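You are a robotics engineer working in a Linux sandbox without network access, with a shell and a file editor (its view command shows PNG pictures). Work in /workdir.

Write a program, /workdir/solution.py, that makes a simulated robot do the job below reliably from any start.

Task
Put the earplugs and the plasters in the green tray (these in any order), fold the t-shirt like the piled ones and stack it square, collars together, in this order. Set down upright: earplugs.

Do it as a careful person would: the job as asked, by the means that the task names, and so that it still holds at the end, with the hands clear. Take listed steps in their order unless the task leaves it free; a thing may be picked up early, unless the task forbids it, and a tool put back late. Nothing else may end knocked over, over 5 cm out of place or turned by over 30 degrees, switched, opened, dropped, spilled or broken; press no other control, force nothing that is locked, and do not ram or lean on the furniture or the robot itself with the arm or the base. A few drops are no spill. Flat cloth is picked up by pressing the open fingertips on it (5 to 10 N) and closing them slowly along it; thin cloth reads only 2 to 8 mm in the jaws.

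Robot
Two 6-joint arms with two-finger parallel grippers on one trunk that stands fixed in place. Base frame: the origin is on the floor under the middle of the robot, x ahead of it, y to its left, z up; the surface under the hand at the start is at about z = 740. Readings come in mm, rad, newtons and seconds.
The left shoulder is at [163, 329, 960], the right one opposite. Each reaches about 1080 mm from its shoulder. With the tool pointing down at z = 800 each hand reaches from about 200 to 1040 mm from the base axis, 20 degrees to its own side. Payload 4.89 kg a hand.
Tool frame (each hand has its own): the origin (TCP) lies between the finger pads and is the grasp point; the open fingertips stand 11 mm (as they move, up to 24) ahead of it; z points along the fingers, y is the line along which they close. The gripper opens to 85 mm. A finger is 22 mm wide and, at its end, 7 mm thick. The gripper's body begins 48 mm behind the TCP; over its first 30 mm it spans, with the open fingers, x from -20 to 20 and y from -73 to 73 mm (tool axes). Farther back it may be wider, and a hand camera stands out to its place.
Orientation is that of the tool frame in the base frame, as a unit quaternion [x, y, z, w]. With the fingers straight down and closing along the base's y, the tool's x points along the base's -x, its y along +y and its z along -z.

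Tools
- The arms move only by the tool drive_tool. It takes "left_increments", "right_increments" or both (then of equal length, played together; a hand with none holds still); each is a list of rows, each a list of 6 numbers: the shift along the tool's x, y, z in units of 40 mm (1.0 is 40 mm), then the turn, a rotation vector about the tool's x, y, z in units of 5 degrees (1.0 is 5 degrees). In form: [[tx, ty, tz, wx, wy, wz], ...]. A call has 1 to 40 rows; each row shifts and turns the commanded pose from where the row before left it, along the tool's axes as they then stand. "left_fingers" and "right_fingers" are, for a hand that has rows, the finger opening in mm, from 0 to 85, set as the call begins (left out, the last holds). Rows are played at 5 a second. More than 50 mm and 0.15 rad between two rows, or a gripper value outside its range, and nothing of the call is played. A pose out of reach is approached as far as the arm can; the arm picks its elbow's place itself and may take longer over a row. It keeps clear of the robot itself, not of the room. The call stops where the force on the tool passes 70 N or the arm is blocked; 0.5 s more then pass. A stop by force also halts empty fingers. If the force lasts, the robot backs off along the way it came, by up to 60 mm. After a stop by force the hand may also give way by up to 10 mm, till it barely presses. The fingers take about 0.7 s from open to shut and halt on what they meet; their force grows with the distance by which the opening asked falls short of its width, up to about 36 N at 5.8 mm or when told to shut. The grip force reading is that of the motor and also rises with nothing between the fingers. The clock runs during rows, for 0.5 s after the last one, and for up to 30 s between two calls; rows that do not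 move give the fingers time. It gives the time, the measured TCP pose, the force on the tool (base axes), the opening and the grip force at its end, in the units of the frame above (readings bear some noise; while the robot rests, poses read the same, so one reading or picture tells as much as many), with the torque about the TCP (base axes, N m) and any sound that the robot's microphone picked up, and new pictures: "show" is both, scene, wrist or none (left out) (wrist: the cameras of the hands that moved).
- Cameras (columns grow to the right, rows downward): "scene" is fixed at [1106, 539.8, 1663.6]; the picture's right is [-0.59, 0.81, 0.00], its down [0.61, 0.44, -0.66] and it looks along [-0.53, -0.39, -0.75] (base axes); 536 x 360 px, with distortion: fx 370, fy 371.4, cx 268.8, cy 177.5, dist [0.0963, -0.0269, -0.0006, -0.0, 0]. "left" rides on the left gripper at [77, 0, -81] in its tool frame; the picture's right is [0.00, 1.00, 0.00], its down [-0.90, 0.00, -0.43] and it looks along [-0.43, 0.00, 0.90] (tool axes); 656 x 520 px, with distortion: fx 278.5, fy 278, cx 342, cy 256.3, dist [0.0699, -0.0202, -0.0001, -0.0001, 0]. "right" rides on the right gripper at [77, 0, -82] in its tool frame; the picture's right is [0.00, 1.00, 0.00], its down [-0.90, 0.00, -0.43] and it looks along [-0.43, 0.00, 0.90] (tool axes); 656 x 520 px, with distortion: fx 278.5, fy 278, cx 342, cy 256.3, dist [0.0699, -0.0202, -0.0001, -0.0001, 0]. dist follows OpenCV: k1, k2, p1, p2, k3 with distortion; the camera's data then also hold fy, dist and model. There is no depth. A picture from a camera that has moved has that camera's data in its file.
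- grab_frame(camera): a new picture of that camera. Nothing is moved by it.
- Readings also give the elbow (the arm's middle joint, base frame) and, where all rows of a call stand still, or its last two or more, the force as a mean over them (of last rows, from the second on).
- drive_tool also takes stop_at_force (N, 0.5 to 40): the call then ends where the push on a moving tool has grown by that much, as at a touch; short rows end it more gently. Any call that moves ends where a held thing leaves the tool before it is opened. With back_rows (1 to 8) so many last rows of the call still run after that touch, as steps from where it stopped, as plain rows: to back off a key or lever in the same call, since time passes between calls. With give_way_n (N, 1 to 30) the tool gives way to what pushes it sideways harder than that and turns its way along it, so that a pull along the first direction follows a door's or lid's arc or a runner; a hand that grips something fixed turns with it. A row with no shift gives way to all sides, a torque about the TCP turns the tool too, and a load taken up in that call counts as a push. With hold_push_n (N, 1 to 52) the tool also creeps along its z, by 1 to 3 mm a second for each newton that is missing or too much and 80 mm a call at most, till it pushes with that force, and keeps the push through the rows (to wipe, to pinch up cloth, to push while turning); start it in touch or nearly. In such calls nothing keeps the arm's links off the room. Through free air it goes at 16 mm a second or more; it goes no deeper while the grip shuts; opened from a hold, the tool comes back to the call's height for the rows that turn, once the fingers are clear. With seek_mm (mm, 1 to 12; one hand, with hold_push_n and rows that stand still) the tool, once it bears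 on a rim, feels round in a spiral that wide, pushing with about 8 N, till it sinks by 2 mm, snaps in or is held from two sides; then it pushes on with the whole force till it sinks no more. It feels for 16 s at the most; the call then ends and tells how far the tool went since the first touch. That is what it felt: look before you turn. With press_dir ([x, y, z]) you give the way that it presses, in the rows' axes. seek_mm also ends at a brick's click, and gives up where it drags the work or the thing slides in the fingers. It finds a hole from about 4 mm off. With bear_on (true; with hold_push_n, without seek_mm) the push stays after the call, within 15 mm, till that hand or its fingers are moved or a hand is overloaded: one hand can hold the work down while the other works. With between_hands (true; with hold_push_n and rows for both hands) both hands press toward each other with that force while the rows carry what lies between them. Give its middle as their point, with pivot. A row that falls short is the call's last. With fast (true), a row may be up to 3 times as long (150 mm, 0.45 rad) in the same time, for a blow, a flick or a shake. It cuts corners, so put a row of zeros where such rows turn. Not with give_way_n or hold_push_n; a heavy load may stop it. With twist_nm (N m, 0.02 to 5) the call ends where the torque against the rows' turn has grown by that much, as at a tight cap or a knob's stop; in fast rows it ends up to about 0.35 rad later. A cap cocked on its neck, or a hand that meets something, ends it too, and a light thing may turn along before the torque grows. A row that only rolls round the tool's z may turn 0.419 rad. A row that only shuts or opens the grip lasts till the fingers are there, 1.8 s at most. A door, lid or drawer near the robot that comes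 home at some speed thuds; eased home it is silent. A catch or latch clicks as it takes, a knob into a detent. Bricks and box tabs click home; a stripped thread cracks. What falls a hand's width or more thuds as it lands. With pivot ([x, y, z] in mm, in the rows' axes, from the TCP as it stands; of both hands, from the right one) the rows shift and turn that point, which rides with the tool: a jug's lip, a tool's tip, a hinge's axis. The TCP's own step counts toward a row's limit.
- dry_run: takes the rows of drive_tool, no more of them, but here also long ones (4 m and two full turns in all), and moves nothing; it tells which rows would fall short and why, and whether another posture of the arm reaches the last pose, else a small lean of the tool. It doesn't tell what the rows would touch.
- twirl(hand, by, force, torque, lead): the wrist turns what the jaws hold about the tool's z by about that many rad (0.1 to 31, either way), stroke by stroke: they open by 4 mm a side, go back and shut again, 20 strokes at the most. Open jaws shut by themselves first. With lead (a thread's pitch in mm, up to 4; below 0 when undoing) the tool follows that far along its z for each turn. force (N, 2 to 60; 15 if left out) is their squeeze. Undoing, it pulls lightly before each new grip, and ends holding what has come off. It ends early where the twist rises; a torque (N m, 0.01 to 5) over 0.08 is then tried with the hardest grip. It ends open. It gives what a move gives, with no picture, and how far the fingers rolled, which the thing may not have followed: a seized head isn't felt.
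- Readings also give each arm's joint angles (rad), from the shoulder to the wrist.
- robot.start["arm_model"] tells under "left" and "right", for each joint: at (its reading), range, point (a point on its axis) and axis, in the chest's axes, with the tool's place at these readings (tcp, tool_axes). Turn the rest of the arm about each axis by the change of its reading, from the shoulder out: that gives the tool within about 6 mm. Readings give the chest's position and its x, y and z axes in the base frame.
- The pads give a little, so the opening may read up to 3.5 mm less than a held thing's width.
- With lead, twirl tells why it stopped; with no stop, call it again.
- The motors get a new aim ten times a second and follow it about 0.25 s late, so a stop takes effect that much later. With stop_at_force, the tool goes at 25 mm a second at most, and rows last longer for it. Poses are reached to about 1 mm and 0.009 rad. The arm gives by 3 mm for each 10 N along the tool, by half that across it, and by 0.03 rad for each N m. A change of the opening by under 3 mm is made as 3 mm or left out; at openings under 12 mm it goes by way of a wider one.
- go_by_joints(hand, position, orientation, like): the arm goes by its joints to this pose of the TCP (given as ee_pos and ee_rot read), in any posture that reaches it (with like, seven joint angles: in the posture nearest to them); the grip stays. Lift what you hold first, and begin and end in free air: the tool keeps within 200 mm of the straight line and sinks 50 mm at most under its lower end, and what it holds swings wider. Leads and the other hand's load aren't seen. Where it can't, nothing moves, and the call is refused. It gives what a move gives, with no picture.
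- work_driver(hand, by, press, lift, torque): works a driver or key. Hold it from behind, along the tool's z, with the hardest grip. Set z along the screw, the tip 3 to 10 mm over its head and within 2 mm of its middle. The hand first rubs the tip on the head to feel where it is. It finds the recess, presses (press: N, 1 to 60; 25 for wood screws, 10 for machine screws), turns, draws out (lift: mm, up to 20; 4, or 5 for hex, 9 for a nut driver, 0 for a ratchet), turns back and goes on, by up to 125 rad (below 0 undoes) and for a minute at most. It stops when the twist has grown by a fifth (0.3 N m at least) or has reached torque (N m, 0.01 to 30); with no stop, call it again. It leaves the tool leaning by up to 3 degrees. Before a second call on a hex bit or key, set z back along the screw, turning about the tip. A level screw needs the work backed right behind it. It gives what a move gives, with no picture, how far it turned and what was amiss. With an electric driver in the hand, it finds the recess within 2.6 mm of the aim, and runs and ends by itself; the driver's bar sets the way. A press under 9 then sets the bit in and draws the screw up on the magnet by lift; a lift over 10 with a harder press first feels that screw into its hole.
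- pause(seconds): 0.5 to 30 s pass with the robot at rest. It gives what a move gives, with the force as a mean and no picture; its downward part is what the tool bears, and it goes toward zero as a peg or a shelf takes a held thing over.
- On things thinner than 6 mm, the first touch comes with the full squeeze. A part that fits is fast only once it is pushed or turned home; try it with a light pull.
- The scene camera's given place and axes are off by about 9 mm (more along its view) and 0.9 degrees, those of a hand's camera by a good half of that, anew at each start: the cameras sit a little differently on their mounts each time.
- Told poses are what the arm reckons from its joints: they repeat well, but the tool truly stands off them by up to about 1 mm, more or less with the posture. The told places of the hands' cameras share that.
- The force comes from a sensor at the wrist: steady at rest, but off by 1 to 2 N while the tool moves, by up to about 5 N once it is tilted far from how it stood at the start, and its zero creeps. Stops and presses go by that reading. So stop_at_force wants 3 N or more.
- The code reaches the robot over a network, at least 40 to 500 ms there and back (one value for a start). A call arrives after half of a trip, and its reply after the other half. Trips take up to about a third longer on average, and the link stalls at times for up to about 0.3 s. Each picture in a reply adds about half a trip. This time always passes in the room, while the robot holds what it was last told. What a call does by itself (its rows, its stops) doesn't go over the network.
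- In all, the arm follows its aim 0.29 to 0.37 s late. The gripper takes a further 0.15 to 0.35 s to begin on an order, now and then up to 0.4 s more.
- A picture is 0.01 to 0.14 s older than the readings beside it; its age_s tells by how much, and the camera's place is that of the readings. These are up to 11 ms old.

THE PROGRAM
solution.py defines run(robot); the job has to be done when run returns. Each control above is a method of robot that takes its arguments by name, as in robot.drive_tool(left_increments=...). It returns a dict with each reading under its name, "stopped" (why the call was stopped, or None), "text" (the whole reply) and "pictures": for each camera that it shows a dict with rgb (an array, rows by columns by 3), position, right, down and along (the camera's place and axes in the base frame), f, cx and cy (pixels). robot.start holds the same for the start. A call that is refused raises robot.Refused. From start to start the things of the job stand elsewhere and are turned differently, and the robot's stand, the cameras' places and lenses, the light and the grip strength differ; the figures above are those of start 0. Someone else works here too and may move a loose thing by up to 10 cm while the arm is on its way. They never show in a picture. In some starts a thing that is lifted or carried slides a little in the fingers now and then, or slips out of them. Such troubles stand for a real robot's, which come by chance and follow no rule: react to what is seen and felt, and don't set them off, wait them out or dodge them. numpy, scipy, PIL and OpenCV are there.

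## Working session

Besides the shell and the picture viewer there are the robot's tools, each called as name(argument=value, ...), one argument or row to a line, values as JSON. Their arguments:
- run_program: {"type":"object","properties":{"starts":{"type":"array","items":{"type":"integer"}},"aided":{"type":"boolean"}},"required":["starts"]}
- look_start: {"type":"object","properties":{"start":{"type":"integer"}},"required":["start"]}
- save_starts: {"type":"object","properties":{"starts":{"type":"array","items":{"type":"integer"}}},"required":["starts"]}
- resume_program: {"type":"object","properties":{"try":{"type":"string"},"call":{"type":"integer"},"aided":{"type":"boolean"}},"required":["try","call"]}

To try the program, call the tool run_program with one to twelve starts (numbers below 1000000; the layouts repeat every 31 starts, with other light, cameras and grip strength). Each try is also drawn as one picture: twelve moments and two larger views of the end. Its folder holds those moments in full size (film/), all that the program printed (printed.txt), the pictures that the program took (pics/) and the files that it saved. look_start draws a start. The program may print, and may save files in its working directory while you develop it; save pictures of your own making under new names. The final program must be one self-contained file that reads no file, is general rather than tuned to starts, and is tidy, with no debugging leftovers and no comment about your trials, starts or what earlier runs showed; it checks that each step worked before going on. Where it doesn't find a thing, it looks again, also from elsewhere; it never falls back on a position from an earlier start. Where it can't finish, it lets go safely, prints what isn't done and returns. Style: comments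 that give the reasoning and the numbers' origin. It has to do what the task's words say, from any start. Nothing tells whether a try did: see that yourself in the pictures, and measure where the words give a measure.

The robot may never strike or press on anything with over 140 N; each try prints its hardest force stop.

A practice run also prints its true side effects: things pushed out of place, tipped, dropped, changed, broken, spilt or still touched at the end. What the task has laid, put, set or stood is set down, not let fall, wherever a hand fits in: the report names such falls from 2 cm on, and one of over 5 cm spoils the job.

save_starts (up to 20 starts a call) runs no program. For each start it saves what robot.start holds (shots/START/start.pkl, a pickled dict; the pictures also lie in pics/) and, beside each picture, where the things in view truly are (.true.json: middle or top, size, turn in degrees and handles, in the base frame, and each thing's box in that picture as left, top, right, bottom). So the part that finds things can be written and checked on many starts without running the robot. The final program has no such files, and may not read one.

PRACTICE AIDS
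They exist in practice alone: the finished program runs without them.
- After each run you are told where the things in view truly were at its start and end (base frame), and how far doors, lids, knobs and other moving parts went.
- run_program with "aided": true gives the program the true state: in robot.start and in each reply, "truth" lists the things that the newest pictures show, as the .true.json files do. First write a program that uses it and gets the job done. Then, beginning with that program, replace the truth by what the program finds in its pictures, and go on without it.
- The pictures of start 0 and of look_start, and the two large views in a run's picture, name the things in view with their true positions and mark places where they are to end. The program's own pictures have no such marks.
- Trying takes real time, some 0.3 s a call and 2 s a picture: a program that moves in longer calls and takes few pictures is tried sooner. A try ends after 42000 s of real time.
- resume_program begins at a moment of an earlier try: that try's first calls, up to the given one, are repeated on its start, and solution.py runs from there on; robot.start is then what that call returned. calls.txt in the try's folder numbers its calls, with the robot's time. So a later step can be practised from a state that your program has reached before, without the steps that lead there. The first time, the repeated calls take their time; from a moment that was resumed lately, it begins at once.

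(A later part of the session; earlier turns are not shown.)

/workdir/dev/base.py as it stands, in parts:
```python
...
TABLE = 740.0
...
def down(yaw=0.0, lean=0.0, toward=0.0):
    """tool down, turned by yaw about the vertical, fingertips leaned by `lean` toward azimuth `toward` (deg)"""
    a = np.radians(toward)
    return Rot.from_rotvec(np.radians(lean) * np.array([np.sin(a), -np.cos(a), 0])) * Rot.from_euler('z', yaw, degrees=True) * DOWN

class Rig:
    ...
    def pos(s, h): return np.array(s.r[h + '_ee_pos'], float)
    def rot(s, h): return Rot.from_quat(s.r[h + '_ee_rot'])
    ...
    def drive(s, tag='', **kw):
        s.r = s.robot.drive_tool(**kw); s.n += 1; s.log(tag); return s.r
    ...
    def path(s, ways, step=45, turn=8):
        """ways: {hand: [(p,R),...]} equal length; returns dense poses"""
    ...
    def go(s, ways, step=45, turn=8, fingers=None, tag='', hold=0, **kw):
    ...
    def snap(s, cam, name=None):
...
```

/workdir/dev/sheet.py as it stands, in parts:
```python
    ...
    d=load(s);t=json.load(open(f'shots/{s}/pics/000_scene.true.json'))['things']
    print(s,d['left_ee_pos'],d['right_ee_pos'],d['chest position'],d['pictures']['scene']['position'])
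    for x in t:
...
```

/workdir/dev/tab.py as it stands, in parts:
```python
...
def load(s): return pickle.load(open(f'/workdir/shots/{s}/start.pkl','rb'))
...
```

View /workdir/runs/003_start0/film.png

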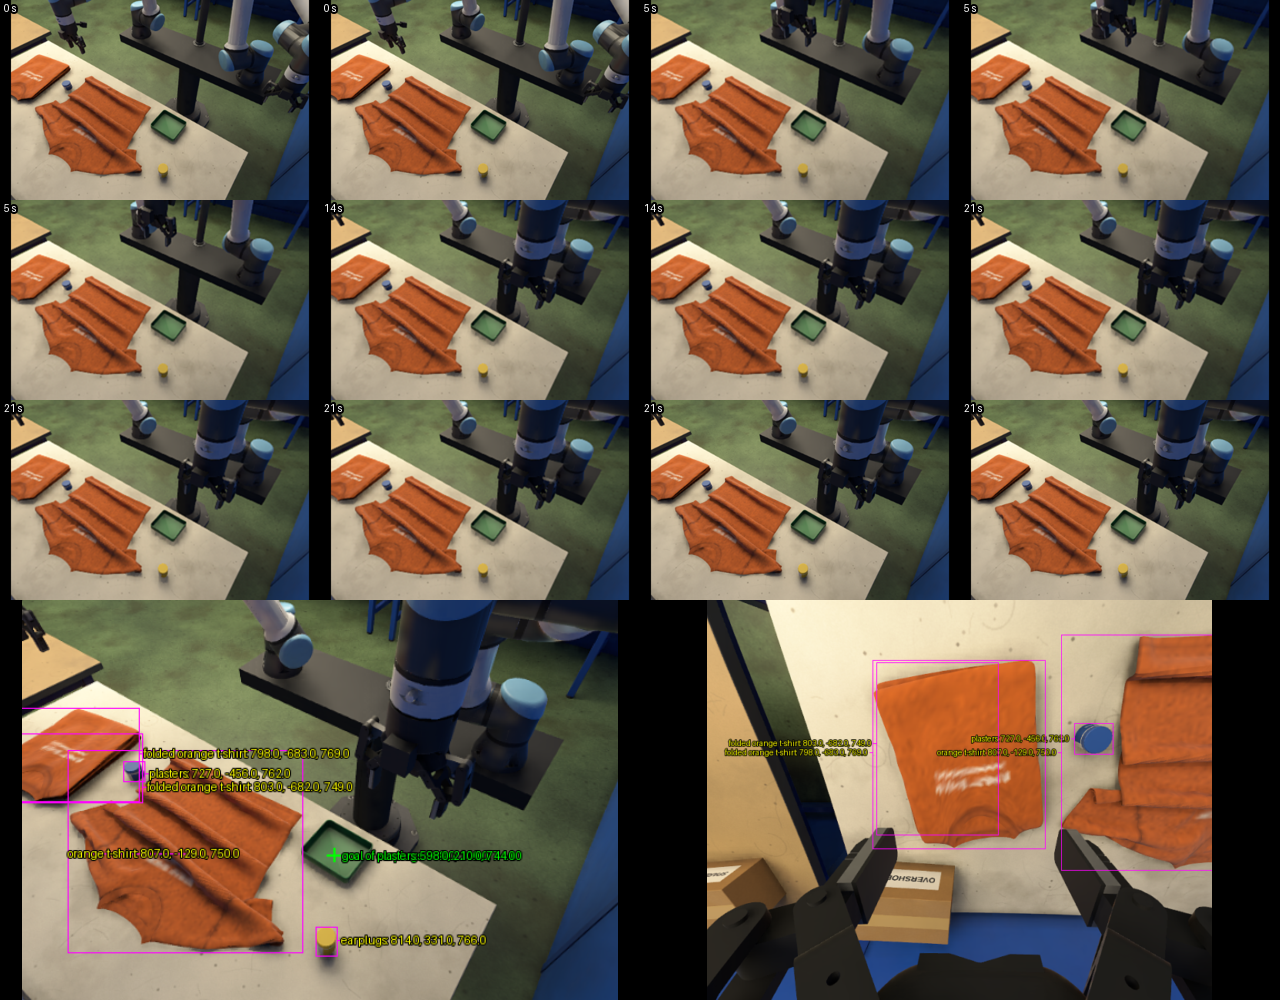

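```bash
cd /workdir; cat > dev/viz.py <<'E'
import pickle,numpy as np,cv2,sys,json,glob,os
def project(c,P):
    d=np.asarray(P,float)-c['position']; z=d@c['along']; zz=np.maximum(z,1e-3)
    x=d@c['right']/zz; y=d@c['down']/zz; k1,k2,p1,p2,k3=c['dist']; r2=x*x+y*y
    g=1+k1*r2+k2*r2*r2+k3*r2**3
    u=c['cx']+c['f']*(x*g+2*p1*x*y+p2*(r2+2*x*x)); v=c['cy']+c['fy']*(y*g+p1*(r2+2*y*y)+2*p2*x*y)
    bad=(z<=0)|(r2>2.8)
    return np.where(bad,-1e4,u),np.where(bad,-1e4,v)
def ortho(c,x0=350,x1=1350,y0=-1000,y1=700,z=742,s=1.,grid=True):
    X,Y=np.meshgrid(np.arange(x1,x0,-s),np.arange(y1,y0,-s),indexing='ij')
    u,v=project(c,np.stack([X,Y,np.full_like(X,z,dtype=float)],-1))
    im=cv2.remap(c['rgb'][:,:,::-1].copy(),u.astype(np.float32),v.astype(np.float32),cv2.INTER_CUBIC)
    if grid:
        o=im.copy()
        for x in range(int(np.ceil(x0/100))*100,int(x1)+1,100):
            r=int((x1-x)/s);cv2.line(o,(0,r),(5000,r),(255,255,0),1);cv2.putText(im,str(x),(0,r-2),0,.45,(0,255,255),1);cv2.putText(o,str(x),(0,r-2),0,.45,(0,255,255),1)
        for y in range(int(np.ceil(y0/100))*100,int(y1)+1,100):
            r=int((y1-y)/s);cv2.line(o,(r,0),(r,5000),(255,255,0),1);cv2.putText(im,str(y),(r+2,12),0,.45,(0,255,255),1);cv2.putText(o,str(y),(r+2,12),0,.45,(0,255,255),1)
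        im=cv2.addWeighted(im,.65,o,.35,0)
    return im
def L(p):
    if p.endswith('.png'):
        c=json.load(open(p[:-4]+'.json'))
        c={k:(np.array(v) if isinstance(v,list) else v) for k,v in c.items()}
        c['rgb']=cv2.imread(p)[:,:,::-1].copy(); return c
    return pickle.load(open(p,'rb'))
def sheet(ims,n):
    h=max(i.shape[0] for i in ims);w=max(i.shape[1] for i in ims)
    ims=[np.pad(i,((0,h-i.shape[0]),(0,w-i.shape[1]),(0,0))) for i in ims]
    while len(ims)%n: ims.append(np.zeros_like(ims[0]))
    return np.vstack([np.hstack(ims[i:i+n]) for i in range(0,len(ims),n)])
E
python3 - <<'E'
import sys;sys.path.insert(0,'dev')
from viz import *
R='runs/003_start0/'
a=ortho(L(R+'s2_right.pkl'),450,1350,-1000,650,s=1.1)
b=ortho(L(R+'s2_left.pkl'),450,1350,-1000,650,s=1.1)
cv2.imwrite('v/a.png',np.vstack([a,b]))
cv2.imwrite('v/b.png',ortho(L(R+'s3_right.pkl'),550,1100,-950,-400,z=779,s=.6))
E
```

```text
(no output)
```

View /workdir/v/a.png

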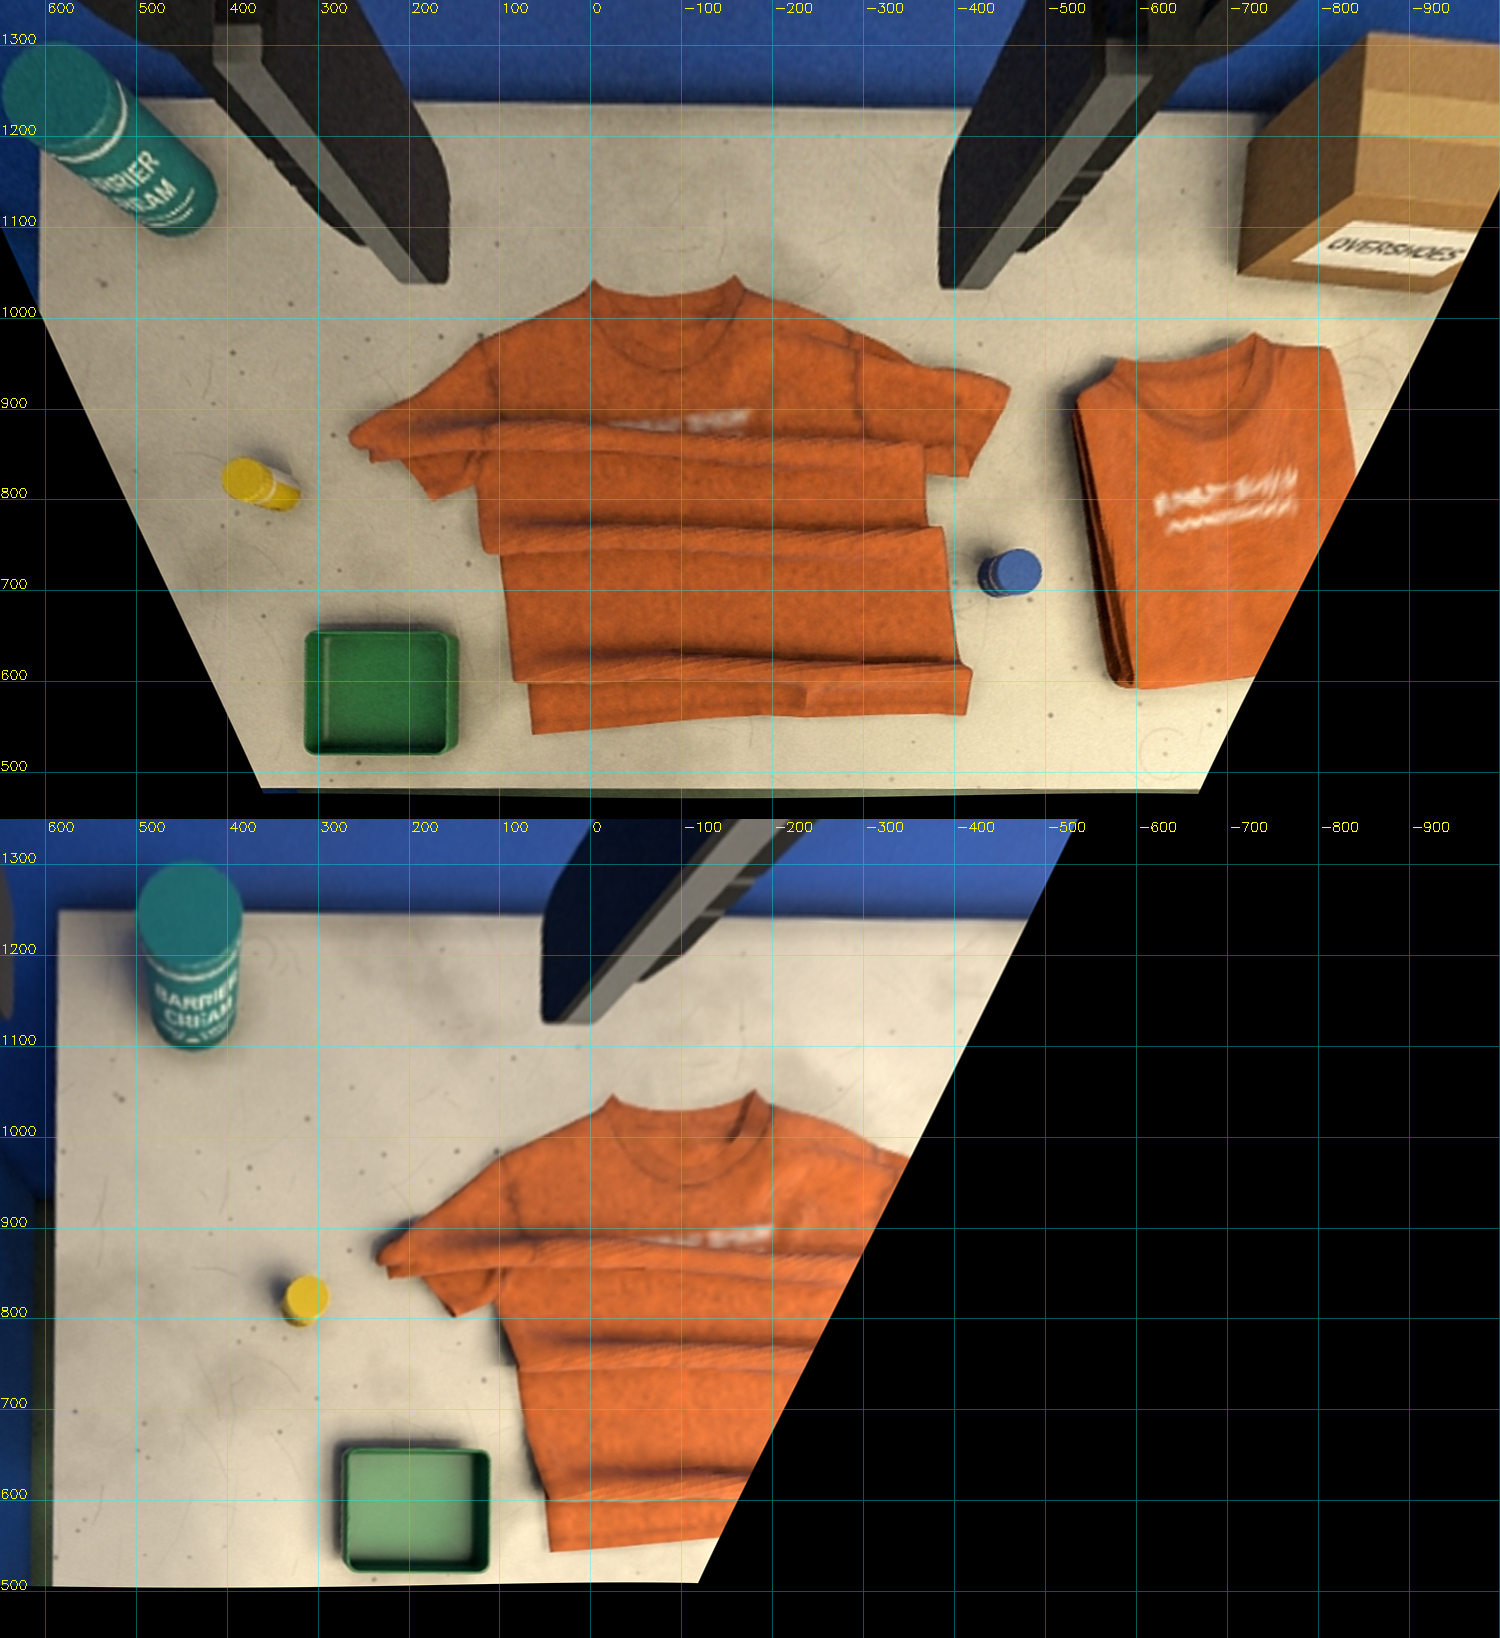

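View /workdir/v/b.png

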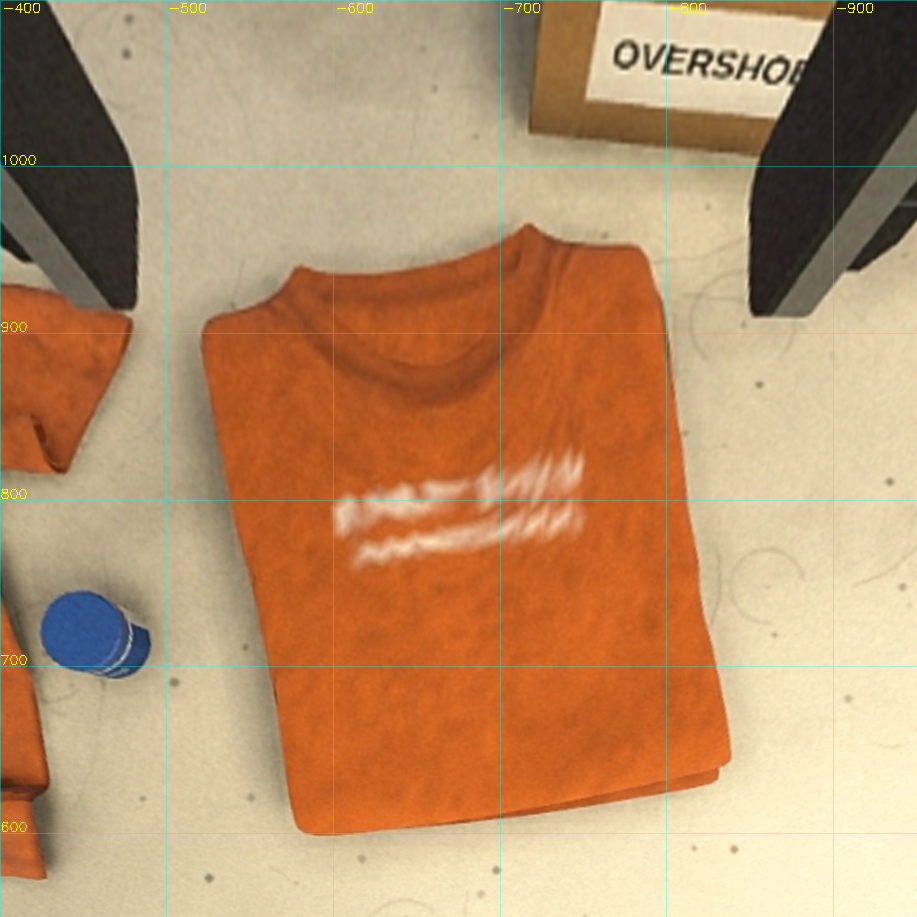

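```bash
cd /workdir; cat >> dev/base.py <<'E'

BASE = {'left': np.array([60., 420]), 'right': np.array([60., -420])}
def truth(r, name):
    T = r['truth']
    return [t for t in T if t['name'] == name]
def azim(h, p):
    d = np.array(p[:2]) - BASE[h]
    return np.degrees(np.arctan2(d[1], d[0]))
Z6 = [0.] * 6
def still(g, hands, n, tag='', fingers=None, **kw):
    a = {h + '_increments': [Z6] * n for h in hands}
    if fingers is not None: a.update({h + '_fingers': float(fingers) for h in hands})
    return g.drive(tag, **a, **kw)
def tubs_aided(g):
    T = g.robot.start
    tray = np.array([t for t in truth(T, 'green tray') if 'top' in t][0]['top'])
    for h, name, dy in (('left', 'earplugs', 34), ('right', 'plasters', -34)):
        t = truth(T, name)[0]; c = np.array(t['centre']); top = t['foot_top_z'][1]
        p = np.array([c[0], c[1], top - 8]); yaw = -90 if h == 'left' else 90
        R = down(yaw)
        g.go({h: [(p + [0, 0, 120], R), (p, R)]}, fingers=75)
        still(g, [h], 1, 'shut', 0)
        q = np.array([tray[0], tray[1] + dy, p[2] + 4])
        g.go({h: [(p + [0, 0, 100], R), (q + [0, 0, 100], R), (q + [0, 0, 8], R)]})
        g.go({h: [(q - [0, 0, 4], R)]}, step=3, stop_at_force=4)
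        still(g, [h], 1, 'open', 65)
        g.go({h: [(q + [0, 0, 150], R), ([600, 400 if h == 'left' else -300, 1000], down())]})
E
cat > dev/e2.py <<'E'
def run(robot):
    g = Rig(robot)
    tubs_aided(g)
    c = np.array(truth(robot.start, 'orange t-shirt')[0]['centre'])
    # shoulder points
    L = np.array([c[0] + 150, c[1] + 225, TABLE]); R = np.array([c[0] + 160, c[1] - 165, TABLE])
    RL = down(90 - 180, 20, 0); RR = down(90, 20, 0)
    RL = down(0, 20, 0); RR = down(0, 20, 0)
    g.go({'left': [(L + [-30, 0, 120], RL), (L + [0, 0, 40], RL)], 'right': [(R + [-30, 0, 120], RR), (R + [0, 0, 40], RR)]}, fingers=50)
    g.snap('left', 'a'); g.snap('right', 'a')
    for h, P in (('left', L), ('right', R)):
        g.go({h: [(P + [0, 0, 5], None)]}, step=5, stop_at_force=5, tag='touch')
        print(g.r['text'])
        still(g, [h], 3, 'press', hold_push_n=7)
        still(g, [h], 8, 'pinch', 0, hold_push_n=7)
        print(g.r['text'])
        g.snap(h, 'b')
    g.go({'left': [(L + [-30, 0, 120], RL)], 'right': [(R + [-30, 0, 120], RR)]}, step=25)
    g.snap('left', 'c'); g.snap('right', 'c'); g.snap('scene', 'c')
    RL = down(0, 45, 0); RR = down(0, 45, 0)
    g.go({'left': [(L + [-150, 0, 400], RL)], 'right': [(R + [-160, 0, 400], RR)]}, step=35)
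    g.snap('scene', 'd')
    RL = down(0, 70, 0); RR = down(0, 70, 0)
    g.go({'left': [(L + [-100, 0, 720], RL)], 'right': [(R + [-110, 0, 720], RR)]}, step=35)
    g.snap('scene', 'e');g.snap('left', 'e');g.snap('right', 'e')
E
cat dev/base.py dev/e2.py > solution.py
```

```text
(no output)
```

run_program(
  starts=[29],
  aided=true,
)

```text
start 29: the program ran to its end; ended at 68 s after 33 calls; force stops 0; side effects: wj tee is still touched; picture: runs/004_start29/film.png
truly, at the start (base frame, mm): earplugs middle [778.0, 359.0, 766.0], turned 62.0 degrees; green tray top [598.0, 260.0, 744.0], turned -90.0 degrees; plasters middle [745.0, -391.0, 762.0], turned -101.0 degrees; orange t-shirt middle [807.0, -79.0, 750.0], its own corners (two of the hem, then the upper outer ends) [[550.0, 106.0, 742.0], [574.0, -368.0, 750.0], [947.0, -393.0, 743.0], [871.0, 288.0, 766.0]], the middle of its top edge [1035.0, -36.0, 742.0], 70% lying open; green tray middle [598.0, 260.0, 755.0], turned -90.0 degrees; folded orange t-shirt middle [769.0, -606.0, 769.0], turned -82.0 degrees
truly, at the end (base frame, mm): earplugs middle [598.0, 294.0, 770.0], turned 62.0 degrees; green tray top [598.0, 260.0, 744.0], turned -90.0 degrees; plasters middle [597.0, 224.0, 766.0], turned -101.0 degrees; orange t-shirt middle [870.0, -62.0, 1217.0], its own corners (two of the hem, then the upper outer ends) [[837.0, 126.0, 837.0], [872.0, -317.0, 884.0], [906.0, -287.0, 1340.0], [925.0, 161.0, 1301.0]], the middle of its top edge [938.0, -25.0, 1459.0], 13% lying open
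8.0, 742.0], [550.0, 106.0, 742.0], [575.0, -368.0, 750.0]], 'top_z': 852.0, 'own_corners': [[550.0, 106.0, 742.0], [575.0, -368.0, 750.0], [988.0, -305.0, 750.0], [918.0, 263.0, 752.0]], 'lies_open': 0.64, 'neck': [995.0, -25.0, 798.0]}
    c {'centre': [809.0, -75.0, 767.0], 'corners': [[989.0, -330.0, 742.0], [912.0, 288.0, 742.0], [550.0, 106.0, 742.0], [575.0, -368.0, 750.0]], 'top_z': 852.0, 'own_corners': [[550.0, 106.0, 742.0], [575.0, -368.0, 750.0], [988.0, -305.0, 750.0], [918.0, 263.0, 752.0]], 'lies_open': 0.64, 'neck': [995.0, -25.0, 798.0]}
    c {'centre': [809.0, -75.0, 767.0], 'corners': [[989.0, -330.0, 742.0], [912.0, 288.0, 742.0], [550.0, 106.0, 742.0], [575.0, -368.0, 750.0]], 'top_z': 852.0, 'own_corners': [[550.0, 106.0, 742.0], [575.0, -368.0, 750.0], [988.0, -305.0, 750.0], [918.0, 263.0, 752.0]], 'lies_open': 0.64, 'neck': [995.0, -25.0, 799.0]}
#28 t=63.5 real=766  stop=None | l [808.1, 146.1, 1140.2] F[-0.6, -3.6, -1.2] w4.8 g8.5 | r [807.5, -243.8, 1140.2] F[0.0, 2.6, -1.2] w3.6 g33.8
    d {'centre': [761.0, -71.0, 924.0], 'corners': [[836.0, -299.0, 972.0], [837.0, 191.0, 932.0], [550.0, 106.0, 742.0], [592.0, -366.0, 752.0]], 'top_z': 1147.0, 'own_corners': [[550.0, 106.0, 742.0], [592.0, -366.0, 752.0], [834.0, -269.0, 1003.0], [845.0, 153.0, 965.0]], 'lies_open': 0.44, 'neck': [886.0, -26.0, 1109.0]}
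#30 t=66.7 real=853  stop=None | l [855.8, 145.9, 1460.6] F[-1.0, -3.7, -1.3] w4.8 g8.0 | r [857.3, -242.8, 1459.8] F[-0.1, 2.9, -1.1] w3.6 g33.3
    e {'centre': [866.0, -62.0, 1217.0], 'corners': [[938.0, 159.0, 1288.0], [847.0, 178.0, 1269.0], [823.0, -304.0, 883.0], [915.0, -283.0, 1325.0]], 'top_z': 1493.0, 'own_corners': [[831.0, 126.0, 838.0], [846.0, -315.0, 883.0], [908.0, -287.0, 1341.0], [927.0, 161.0, 1301.0]], 'lies_open': 0.15, 'neck': [938.0, -25.0, 1459.0]}
    e {'centre': [869.0, -62.0, 1217.0], 'corners': [[914.0, -282.0, 1325.0], [905.0, 190.0, 1245.0], [847.0, 177.0, 1282.0], [840.0, -291.0, 881.0]], 'top_z': 1493.0, 'own_corners': [[835.0, 127.0, 837.0], [875.0, -308.0, 883.0], [907.0, -287.0, 1340.0], [924.0, 161.0, 1300.0]], 'lies_open': 0.14, 'neck': [937.0, -25.0, 1457.0]}
    e {'centre': [871.0, -62.0, 1217.0], 'corners': [[914.0, -283.0, 1325.0], [937.0, 160.0, 1288.0], [848.0, 177.0, 1282.0], [856.0, -305.0, 882.0]], 'top_z': 1493.0, 'own_corners': [[838.0, 126.0, 837.0], [880.0, -314.0, 884.0], [907.0, -287.0, 1340.0], [926.0, 160.0, 1301.0]], 'lies_open': 0.13, 'neck': [937.0, -25.0, 1458.0]}
```

```bash
cd /workdir; grep '^#' runs/004_start29/printed.txt | cut -c1-200; cat runs/004_start29/calls.txt | tr '\n' ';'; python3 - <<'E'
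import sys;sys.path.insert(0,'dev')
from viz import *
R='runs/004_start29/'
ims=[L(R+n+'.pkl')['rgb'][:,:,::-1] for n in ['a_left','b_left','c_left','a_right','b_right','c_right']]
ims+=[cv2.resize(L(R+n+'.pkl')['rgb'][:,:,::-1],None,fx=1.2,fy=1.2) for n in ['c_scene','d_scene','e_scene']]
cv2.imwrite('v/a.png',cv2.resize(sheet(ims,3),None,fx=.8,fy=.8,interpolation=cv2.INTER_AREA))
E
```

```text
#1 t=3.9 real=16  stop=None | l [778.2, 359.0, 783.8] F[0.3, 0.2, 0.3] w75.2 g0.0 | r [603.3, -298.0, 1046.8] F[0.2, 0.2, 0.3] w85.2 g0.1
#2 t=6.1 real=26 shut stop=None | l [778.2, 358.7, 783.5] F[0.2, -0.1, 0.3] w43.2 g33.4 | r [603.1, -298.0, 1046.8] F[0.1, -0.1, 0.2] w85.2 g0.1
#3 t=9.1 real=42  stop=None | l [597.7, 294.1, 796.2] F[0.3, -0.1, -0.1] w43.2 g33.5 | r [603.1, -298.1, 1046.9] F[0.0, -0.1, 0.0] w85.2 g0.0
#4 t=11.0 real=51  stop=stopped in row 5 (left hand): the force on the tool changed by as much as was asked; the commanded pose now lies on the row's line, as far along as the tool got | l [597.7, 293
#5 t=12.4 real=56 open stop=None | l [597.7, 293.9, 787.5] F[0.1, -0.3, 0.3] w65.6 g0.0 | r [603.1, -298.0, 1046.8] F[0.0, 0.1, 0.2] w85.2 g0.2
#6 t=16.4 real=70  stop=None | l [600.4, 399.7, 1000.8] F[0.2, 0.0, -0.1] w65.6 g0.1 | r [603.2, -298.0, 1046.8] F[0.2, -0.1, -0.5] w85.2 g0.0
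#7 t=20.3 real=84  stop=None | l [599.3, 399.8, 1000.6] F[0.2, -0.2, 0.3] w65.6 g0.0 | r [745.1, -390.3, 775.9] F[0.1, 0.4, 0.1] w75.2 g0.0
#8 t=22.5 real=93 shut stop=None | l [599.5, 399.6, 1000.5] F[0.3, 0.0, -0.1] w65.6 g0.1 | r [745.0, -390.4, 775.9] F[0.1, 0.3, -0.3] w46.8 g34.0
#9 t=27.5 real=116  stop=None | l [599.6, 399.5, 1000.7] F[0.1, -0.4, 0.3] w65.6 g0.0 | r [597.6, 225.4, 789.2] F[0.1, -0.1, -0.1] w46.8 g33.2
#10 t=29.4 real=125  stop=stopped in row 5 (right hand): the force on the tool changed by as much as was asked; the commanded pose now lies on the row's line, as far along as the tool got | l [599.5, 
#11 t=30.8 real=131 open stop=None | l [599.5, 399.7, 1000.7] F[0.5, -0.9, 0.1] w65.6 g0.1 | r [597.5, 225.4, 779.8] F[-0.2, 0.3, 0.5] w65.2 g0.2
#12 t=35.0 real=146  stop=None | l [599.7, 399.3, 1000.7] F[0.4, 0.0, 0.1] w65.6 g0.0 | r [600.9, -299.6, 1001.1] F[-0.1, 0.2, -0.2] w65.2 g0.1
#13 t=38.2 real=162  stop=None | l [956.4, 145.8, 781.6] F[-0.2, -0.6, 0.9] w49.6 g0.4 | r [967.8, -244.9, 781.4] F[-0.7, 0.7, 0.2] w50.4 g0.1
#16 t=40.8 real=217 touch stop=stopped in row 5 (left hand): the force on the tool changed by as much as was asked; the commanded pose now lies on the row's line, as far along as the tool got | l [957
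#17 t=42.2 real=249 press stop=None | l [958.6, 146.2, 765.8] F[-1.6, -0.5, 5.0] w50.0 g1.2 | r [967.5, -245.0, 780.8] F[-0.5, 0.6, -0.6] w50.4 g0.0
#18 t=49.4 real=414 pinch stop=None | l [958.0, 145.3, 768.8] F[-0.4, -2.9, 7.8] w4.8 g8.1 | r [967.4, -245.1, 780.8] F[-0.6, 0.3, -0.4] w50.4 g0.1
#20 t=51.6 real=454 touch stop=stopped in row 6 (right hand): the force on the tool changed by as much as was asked; the commanded pose now lies on the row's line, as far along as the tool got | l [95
#21 t=53.0 real=481 press stop=None | l [957.6, 145.3, 769.2] F[0.2, -1.2, 0.3] w4.8 g8.5 | r [968.5, -244.6, 765.4] F[-2.0, 0.8, 6.8] w50.8 g1.3
#22 t=57.7 real=594 pinch stop=None | l [957.7, 145.1, 769.2] F[0.0, -2.0, 0.5] w4.8 g8.1 | r [968.5, -243.7, 768.8] F[0.3, 1.6, 7.7] w4.0 g33.3
#24 t=59.9 real=656  stop=None | l [927.5, 145.6, 858.6] F[0.2, -3.1, -0.8] w4.8 g7.9 | r [936.7, -244.0, 854.5] F[-0.5, 2.3, -0.7] w3.6 g34.2
#28 t=63.5 real=766  stop=None | l [808.1, 146.1, 1140.2] F[-0.6, -3.6, -1.2] w4.8 g8.5 | r [807.5, -243.8, 1140.2] F[0.0, 2.6, -1.2] w3.6 g33.8
#30 t=66.7 real=853  stop=None | l [855.8, 145.9, 1460.6] F[-1.0, -3.7, -1.3] w4.8 g8.0 | r [857.3, -242.8, 1459.8] F[-0.1, 2.9, -1.1] w3.6 g33.3
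1 3.9 s drive_tool;2 6.1 s drive_tool;3 9.1 s drive_tool;4 11.0 s drive_tool;5 12.4 s drive_tool;6 16.4 s drive_tool;7 20.3 s drive_tool;8 22.5 s drive_tool;9 27.5 s drive_tool;10 29.4 s drive_tool;11 30.8 s drive_tool;12 35.0 s drive_tool;13 38.2 s drive_tool;14 38.5 s grab_frame;15 38.9 s grab_frame;16 40.8 s drive_tool;17 42.2 s drive_tool;18 49.4 s drive_tool;19 49.6 s grab_frame;20 51.6 s drive_tool;21 53.0 s drive_tool;22 57.7 s drive_tool;23 57.9 s grab_frame;24 59.9 s drive_tool;25 60.1 s grab_frame;26 60.5 s grab_frame;27 60.8 s grab_frame;28 63.5 s drive_tool;29 63.8 s grab_frame;30 66.7 s drive_tool;31 66.9 s grab_frame;32 67.3 s grab_frame;33 67.7 s grab_frame;
```

View /workdir/v/a.png

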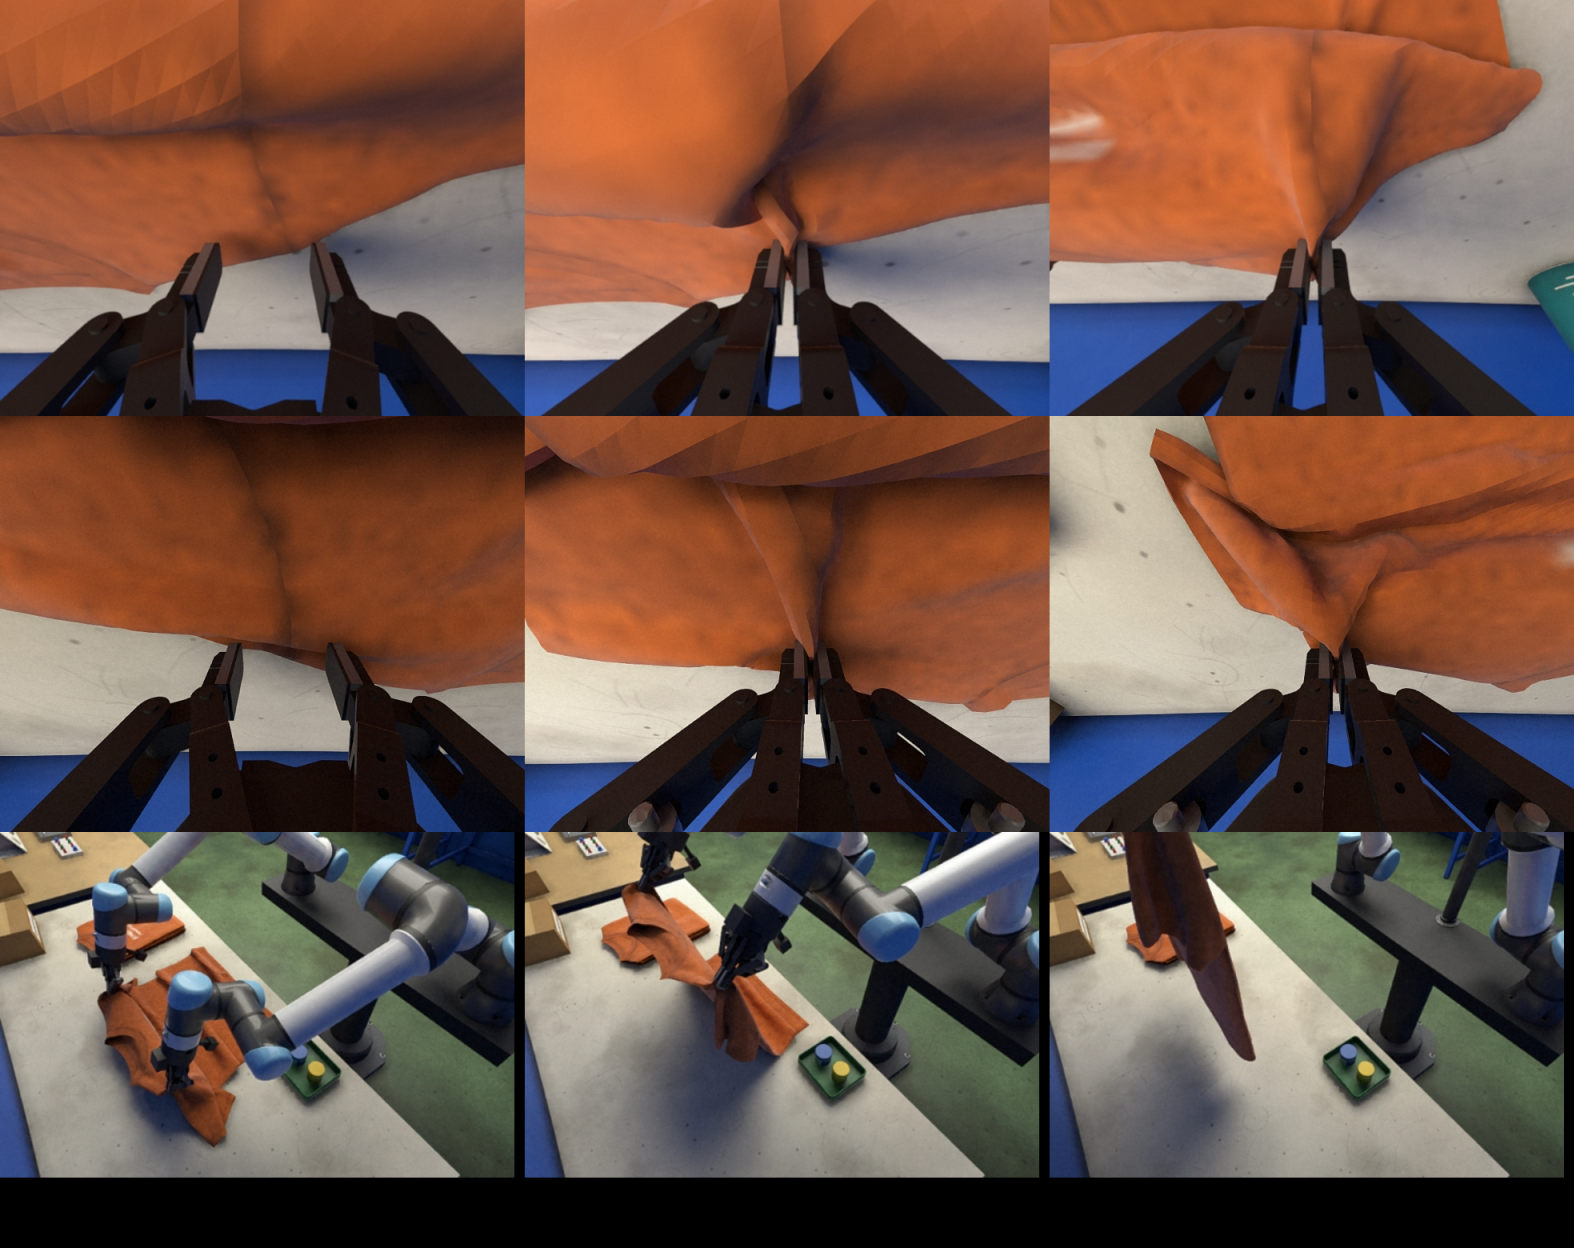

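```bash
cd /workdir; cat >> dev/base.py <<'E'

TIP = 24.0
def tcp(tip, R): return np.array(tip, float) - R.apply([0, 0, TIP])
def tip_of(g, h): return g.pos(h) + g.rot(h).apply([0, 0, TIP])
def unit(a): return np.array([np.cos(np.radians(a)), np.sin(np.radians(a)), 0.])
def Rz(a): return Rot.from_euler('z', a, degrees=True)
def stretch_of(h, p, R):
    """distance shoulder -> first wrist joint (817 at full stretch)"""
    z = R.apply([0, 0, 1]); W = p - 242 * z
    d = W[:2] - BASE[h]; r = np.linalg.norm(d); sg = 1 if h == 'left' else -1
    a = np.arctan2(d[1], d[0]) + sg * np.arcsin(min(134 / r, 1)); e = np.array([np.cos(a), np.sin(a), 0])
    t = np.array([z @ e, z[2]]); t /= np.linalg.norm(t)
    w = np.array([np.sqrt(max(r * r - 134 ** 2, 0)), W[2] - 960]) - 100 * np.array([-t[1], t[0]])
    return np.linalg.norm(w)
def pinch(g, spec, opening=45, force=7, over=70, z0=8):
    """spec: {hand: (tip xyz on the surface, R)}"""
    up = np.array([0, 0, 1.])
    def low(P, R): return tcp(P + up * (z0 + 11 * abs(R.apply([1, 0, 0])[2]) - 3), R)
    for h, (P, R) in spec.items(): print('   stretch', h, round(stretch_of(h, low(P, R), R)))
    g.go({h: [(low(P, R) + up * over, R), (low(P, R) + up * 20, R), (low(P, R), R)] for h, (P, R) in spec.items()}, fingers=opening, tag='down')
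    still(g, list(spec), 2, 'press', hold_push_n=force)
    still(g, list(spec), 2, 'pinch', 0, hold_push_n=force)
def gotips(g, ways, **kw):
    for h in ways:
        m = max(stretch_of(h, tcp(p, R), R) for p, R in ways[h])
        if m > 805: print('   !! stretch', h, [round(stretch_of(h, tcp(p, R), R)) for p, R in ways[h]])
    return g.go({h: [(tcp(p, R), R) for p, R in w] for h, w in ways.items()}, **kw)
E
cat > dev/e3.py <<'E'
def run(robot):
    g = Rig(robot)
    c = np.array(truth(robot.start, 'orange t-shirt')[0]['centre']); c[2] = TABLE
    if robot.start['time_s'] < 1: tubs_aided(g)
    O = c + [-322, 0, 0]
    S = c + [190, 184, 0]; H = c + [-237, 90, 0]
    R0 = {'left': down(0, 28, 0), 'right': down(0)}
    pinch(g, {'left': (S, R0['left']), 'right': (H, R0['right'])})
    still(g, ['left', 'right'], 1, 'tight', 0)
    g.snap('left', 'b'); g.snap('right', 'b')
    def line(M, psi, L, roll):
        d = unit(psi); Q = Rot.from_rotvec(-np.radians(roll) * d) * Rz(psi)
        return {'left': (M + d * L / 2, Q * R0['left']), 'right': (M - d * L / 2, Q * R0['right'])}
    def run_lines(ls, **kw):
        gotips(g, {h: [l[h] for l in ls] for h in R0}, **kw)
    up = np.array([0, 0, 1.])
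    psi = 80.6; F = O + [182, 0, 0]; n = unit(psi - 90)
    M0 = (S + H) / 2
    run_lines([line(M0 + [-20, -20, 150], 10, 480, 0), line(M0 + [-60, -80, 330], 30, 540, 10), line(F + [30, -40, 480], 55, 570, 25), line(F + up * 580, psi, 590, 35)], step=35, tag='lift')
    g.snap('scene', 'c')
    run_lines([line(F + up * 580, psi, 690, 35)], step=4, stop_at_force=5, tag='stretch')
    L = np.linalg.norm(tip_of(g, 'left') - tip_of(g, 'right')); print('L', L)
    g.snap('scene', 'd'); g.snap('left', 'd'); g.snap('right', 'd')
    def sh(s, h, roll): return line(F + n * s + up * h, psi, L, roll)
    run_lines([sh(0, 550, 35), sh(310, 240, 45)], step=24, tag='out')
    g.snap('scene', 'e')
    run_lines([sh(240, 225, 40), sh(150, 165, 30), sh(70, 80, 20)], step=24, tag='back')
    g.snap('scene', 'f')
    run_lines([sh(15, 18, 15)], step=20, tag='back')
    g.snap('scene', 'g'); g.snap('left', 'g'); g.snap('right', 'g')
    still(g, ['left', 'right'], 3, 'open', 30)
    g.go({h: [(g.pos(h) + up * 100, None), (p, down())] for h, p in (('left', [c[0] - 150, c[1] + 260, 1150]), ('right', [c[0] - 150, c[1] - 220, 1150]))})
    g.snap('scene', 'h'); g.snap('left', 'h'); g.snap('right', 'h')
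E
cat dev/base.py dev/e3.py > solution.py; python3 - <<'E'
exec(open('solution.py').read())
print(stretch_of('right',np.array([1000.,-400,760]),down()), stretch_of('left',np.array([958.,145.3,768.8]),down(0,20,0)))
d=unit(90);print((Rot.from_rotvec(-np.radians(30)*d)*Rz(90)*down()).apply([0,0,1]))
for c in ([807,-129],[807,21],[757,71]):
    c=np.array(c+[740.]);S=c+[190,184,8];R=down(0,28,0);print(stretch_of('left',tcp(S,R),R))
E
```

```text
831.6760366253789 755.6476285898027
[ 0.5        0.        -0.8660254]
791.5565814995508
741.3386886148039
680.2921862174228
```

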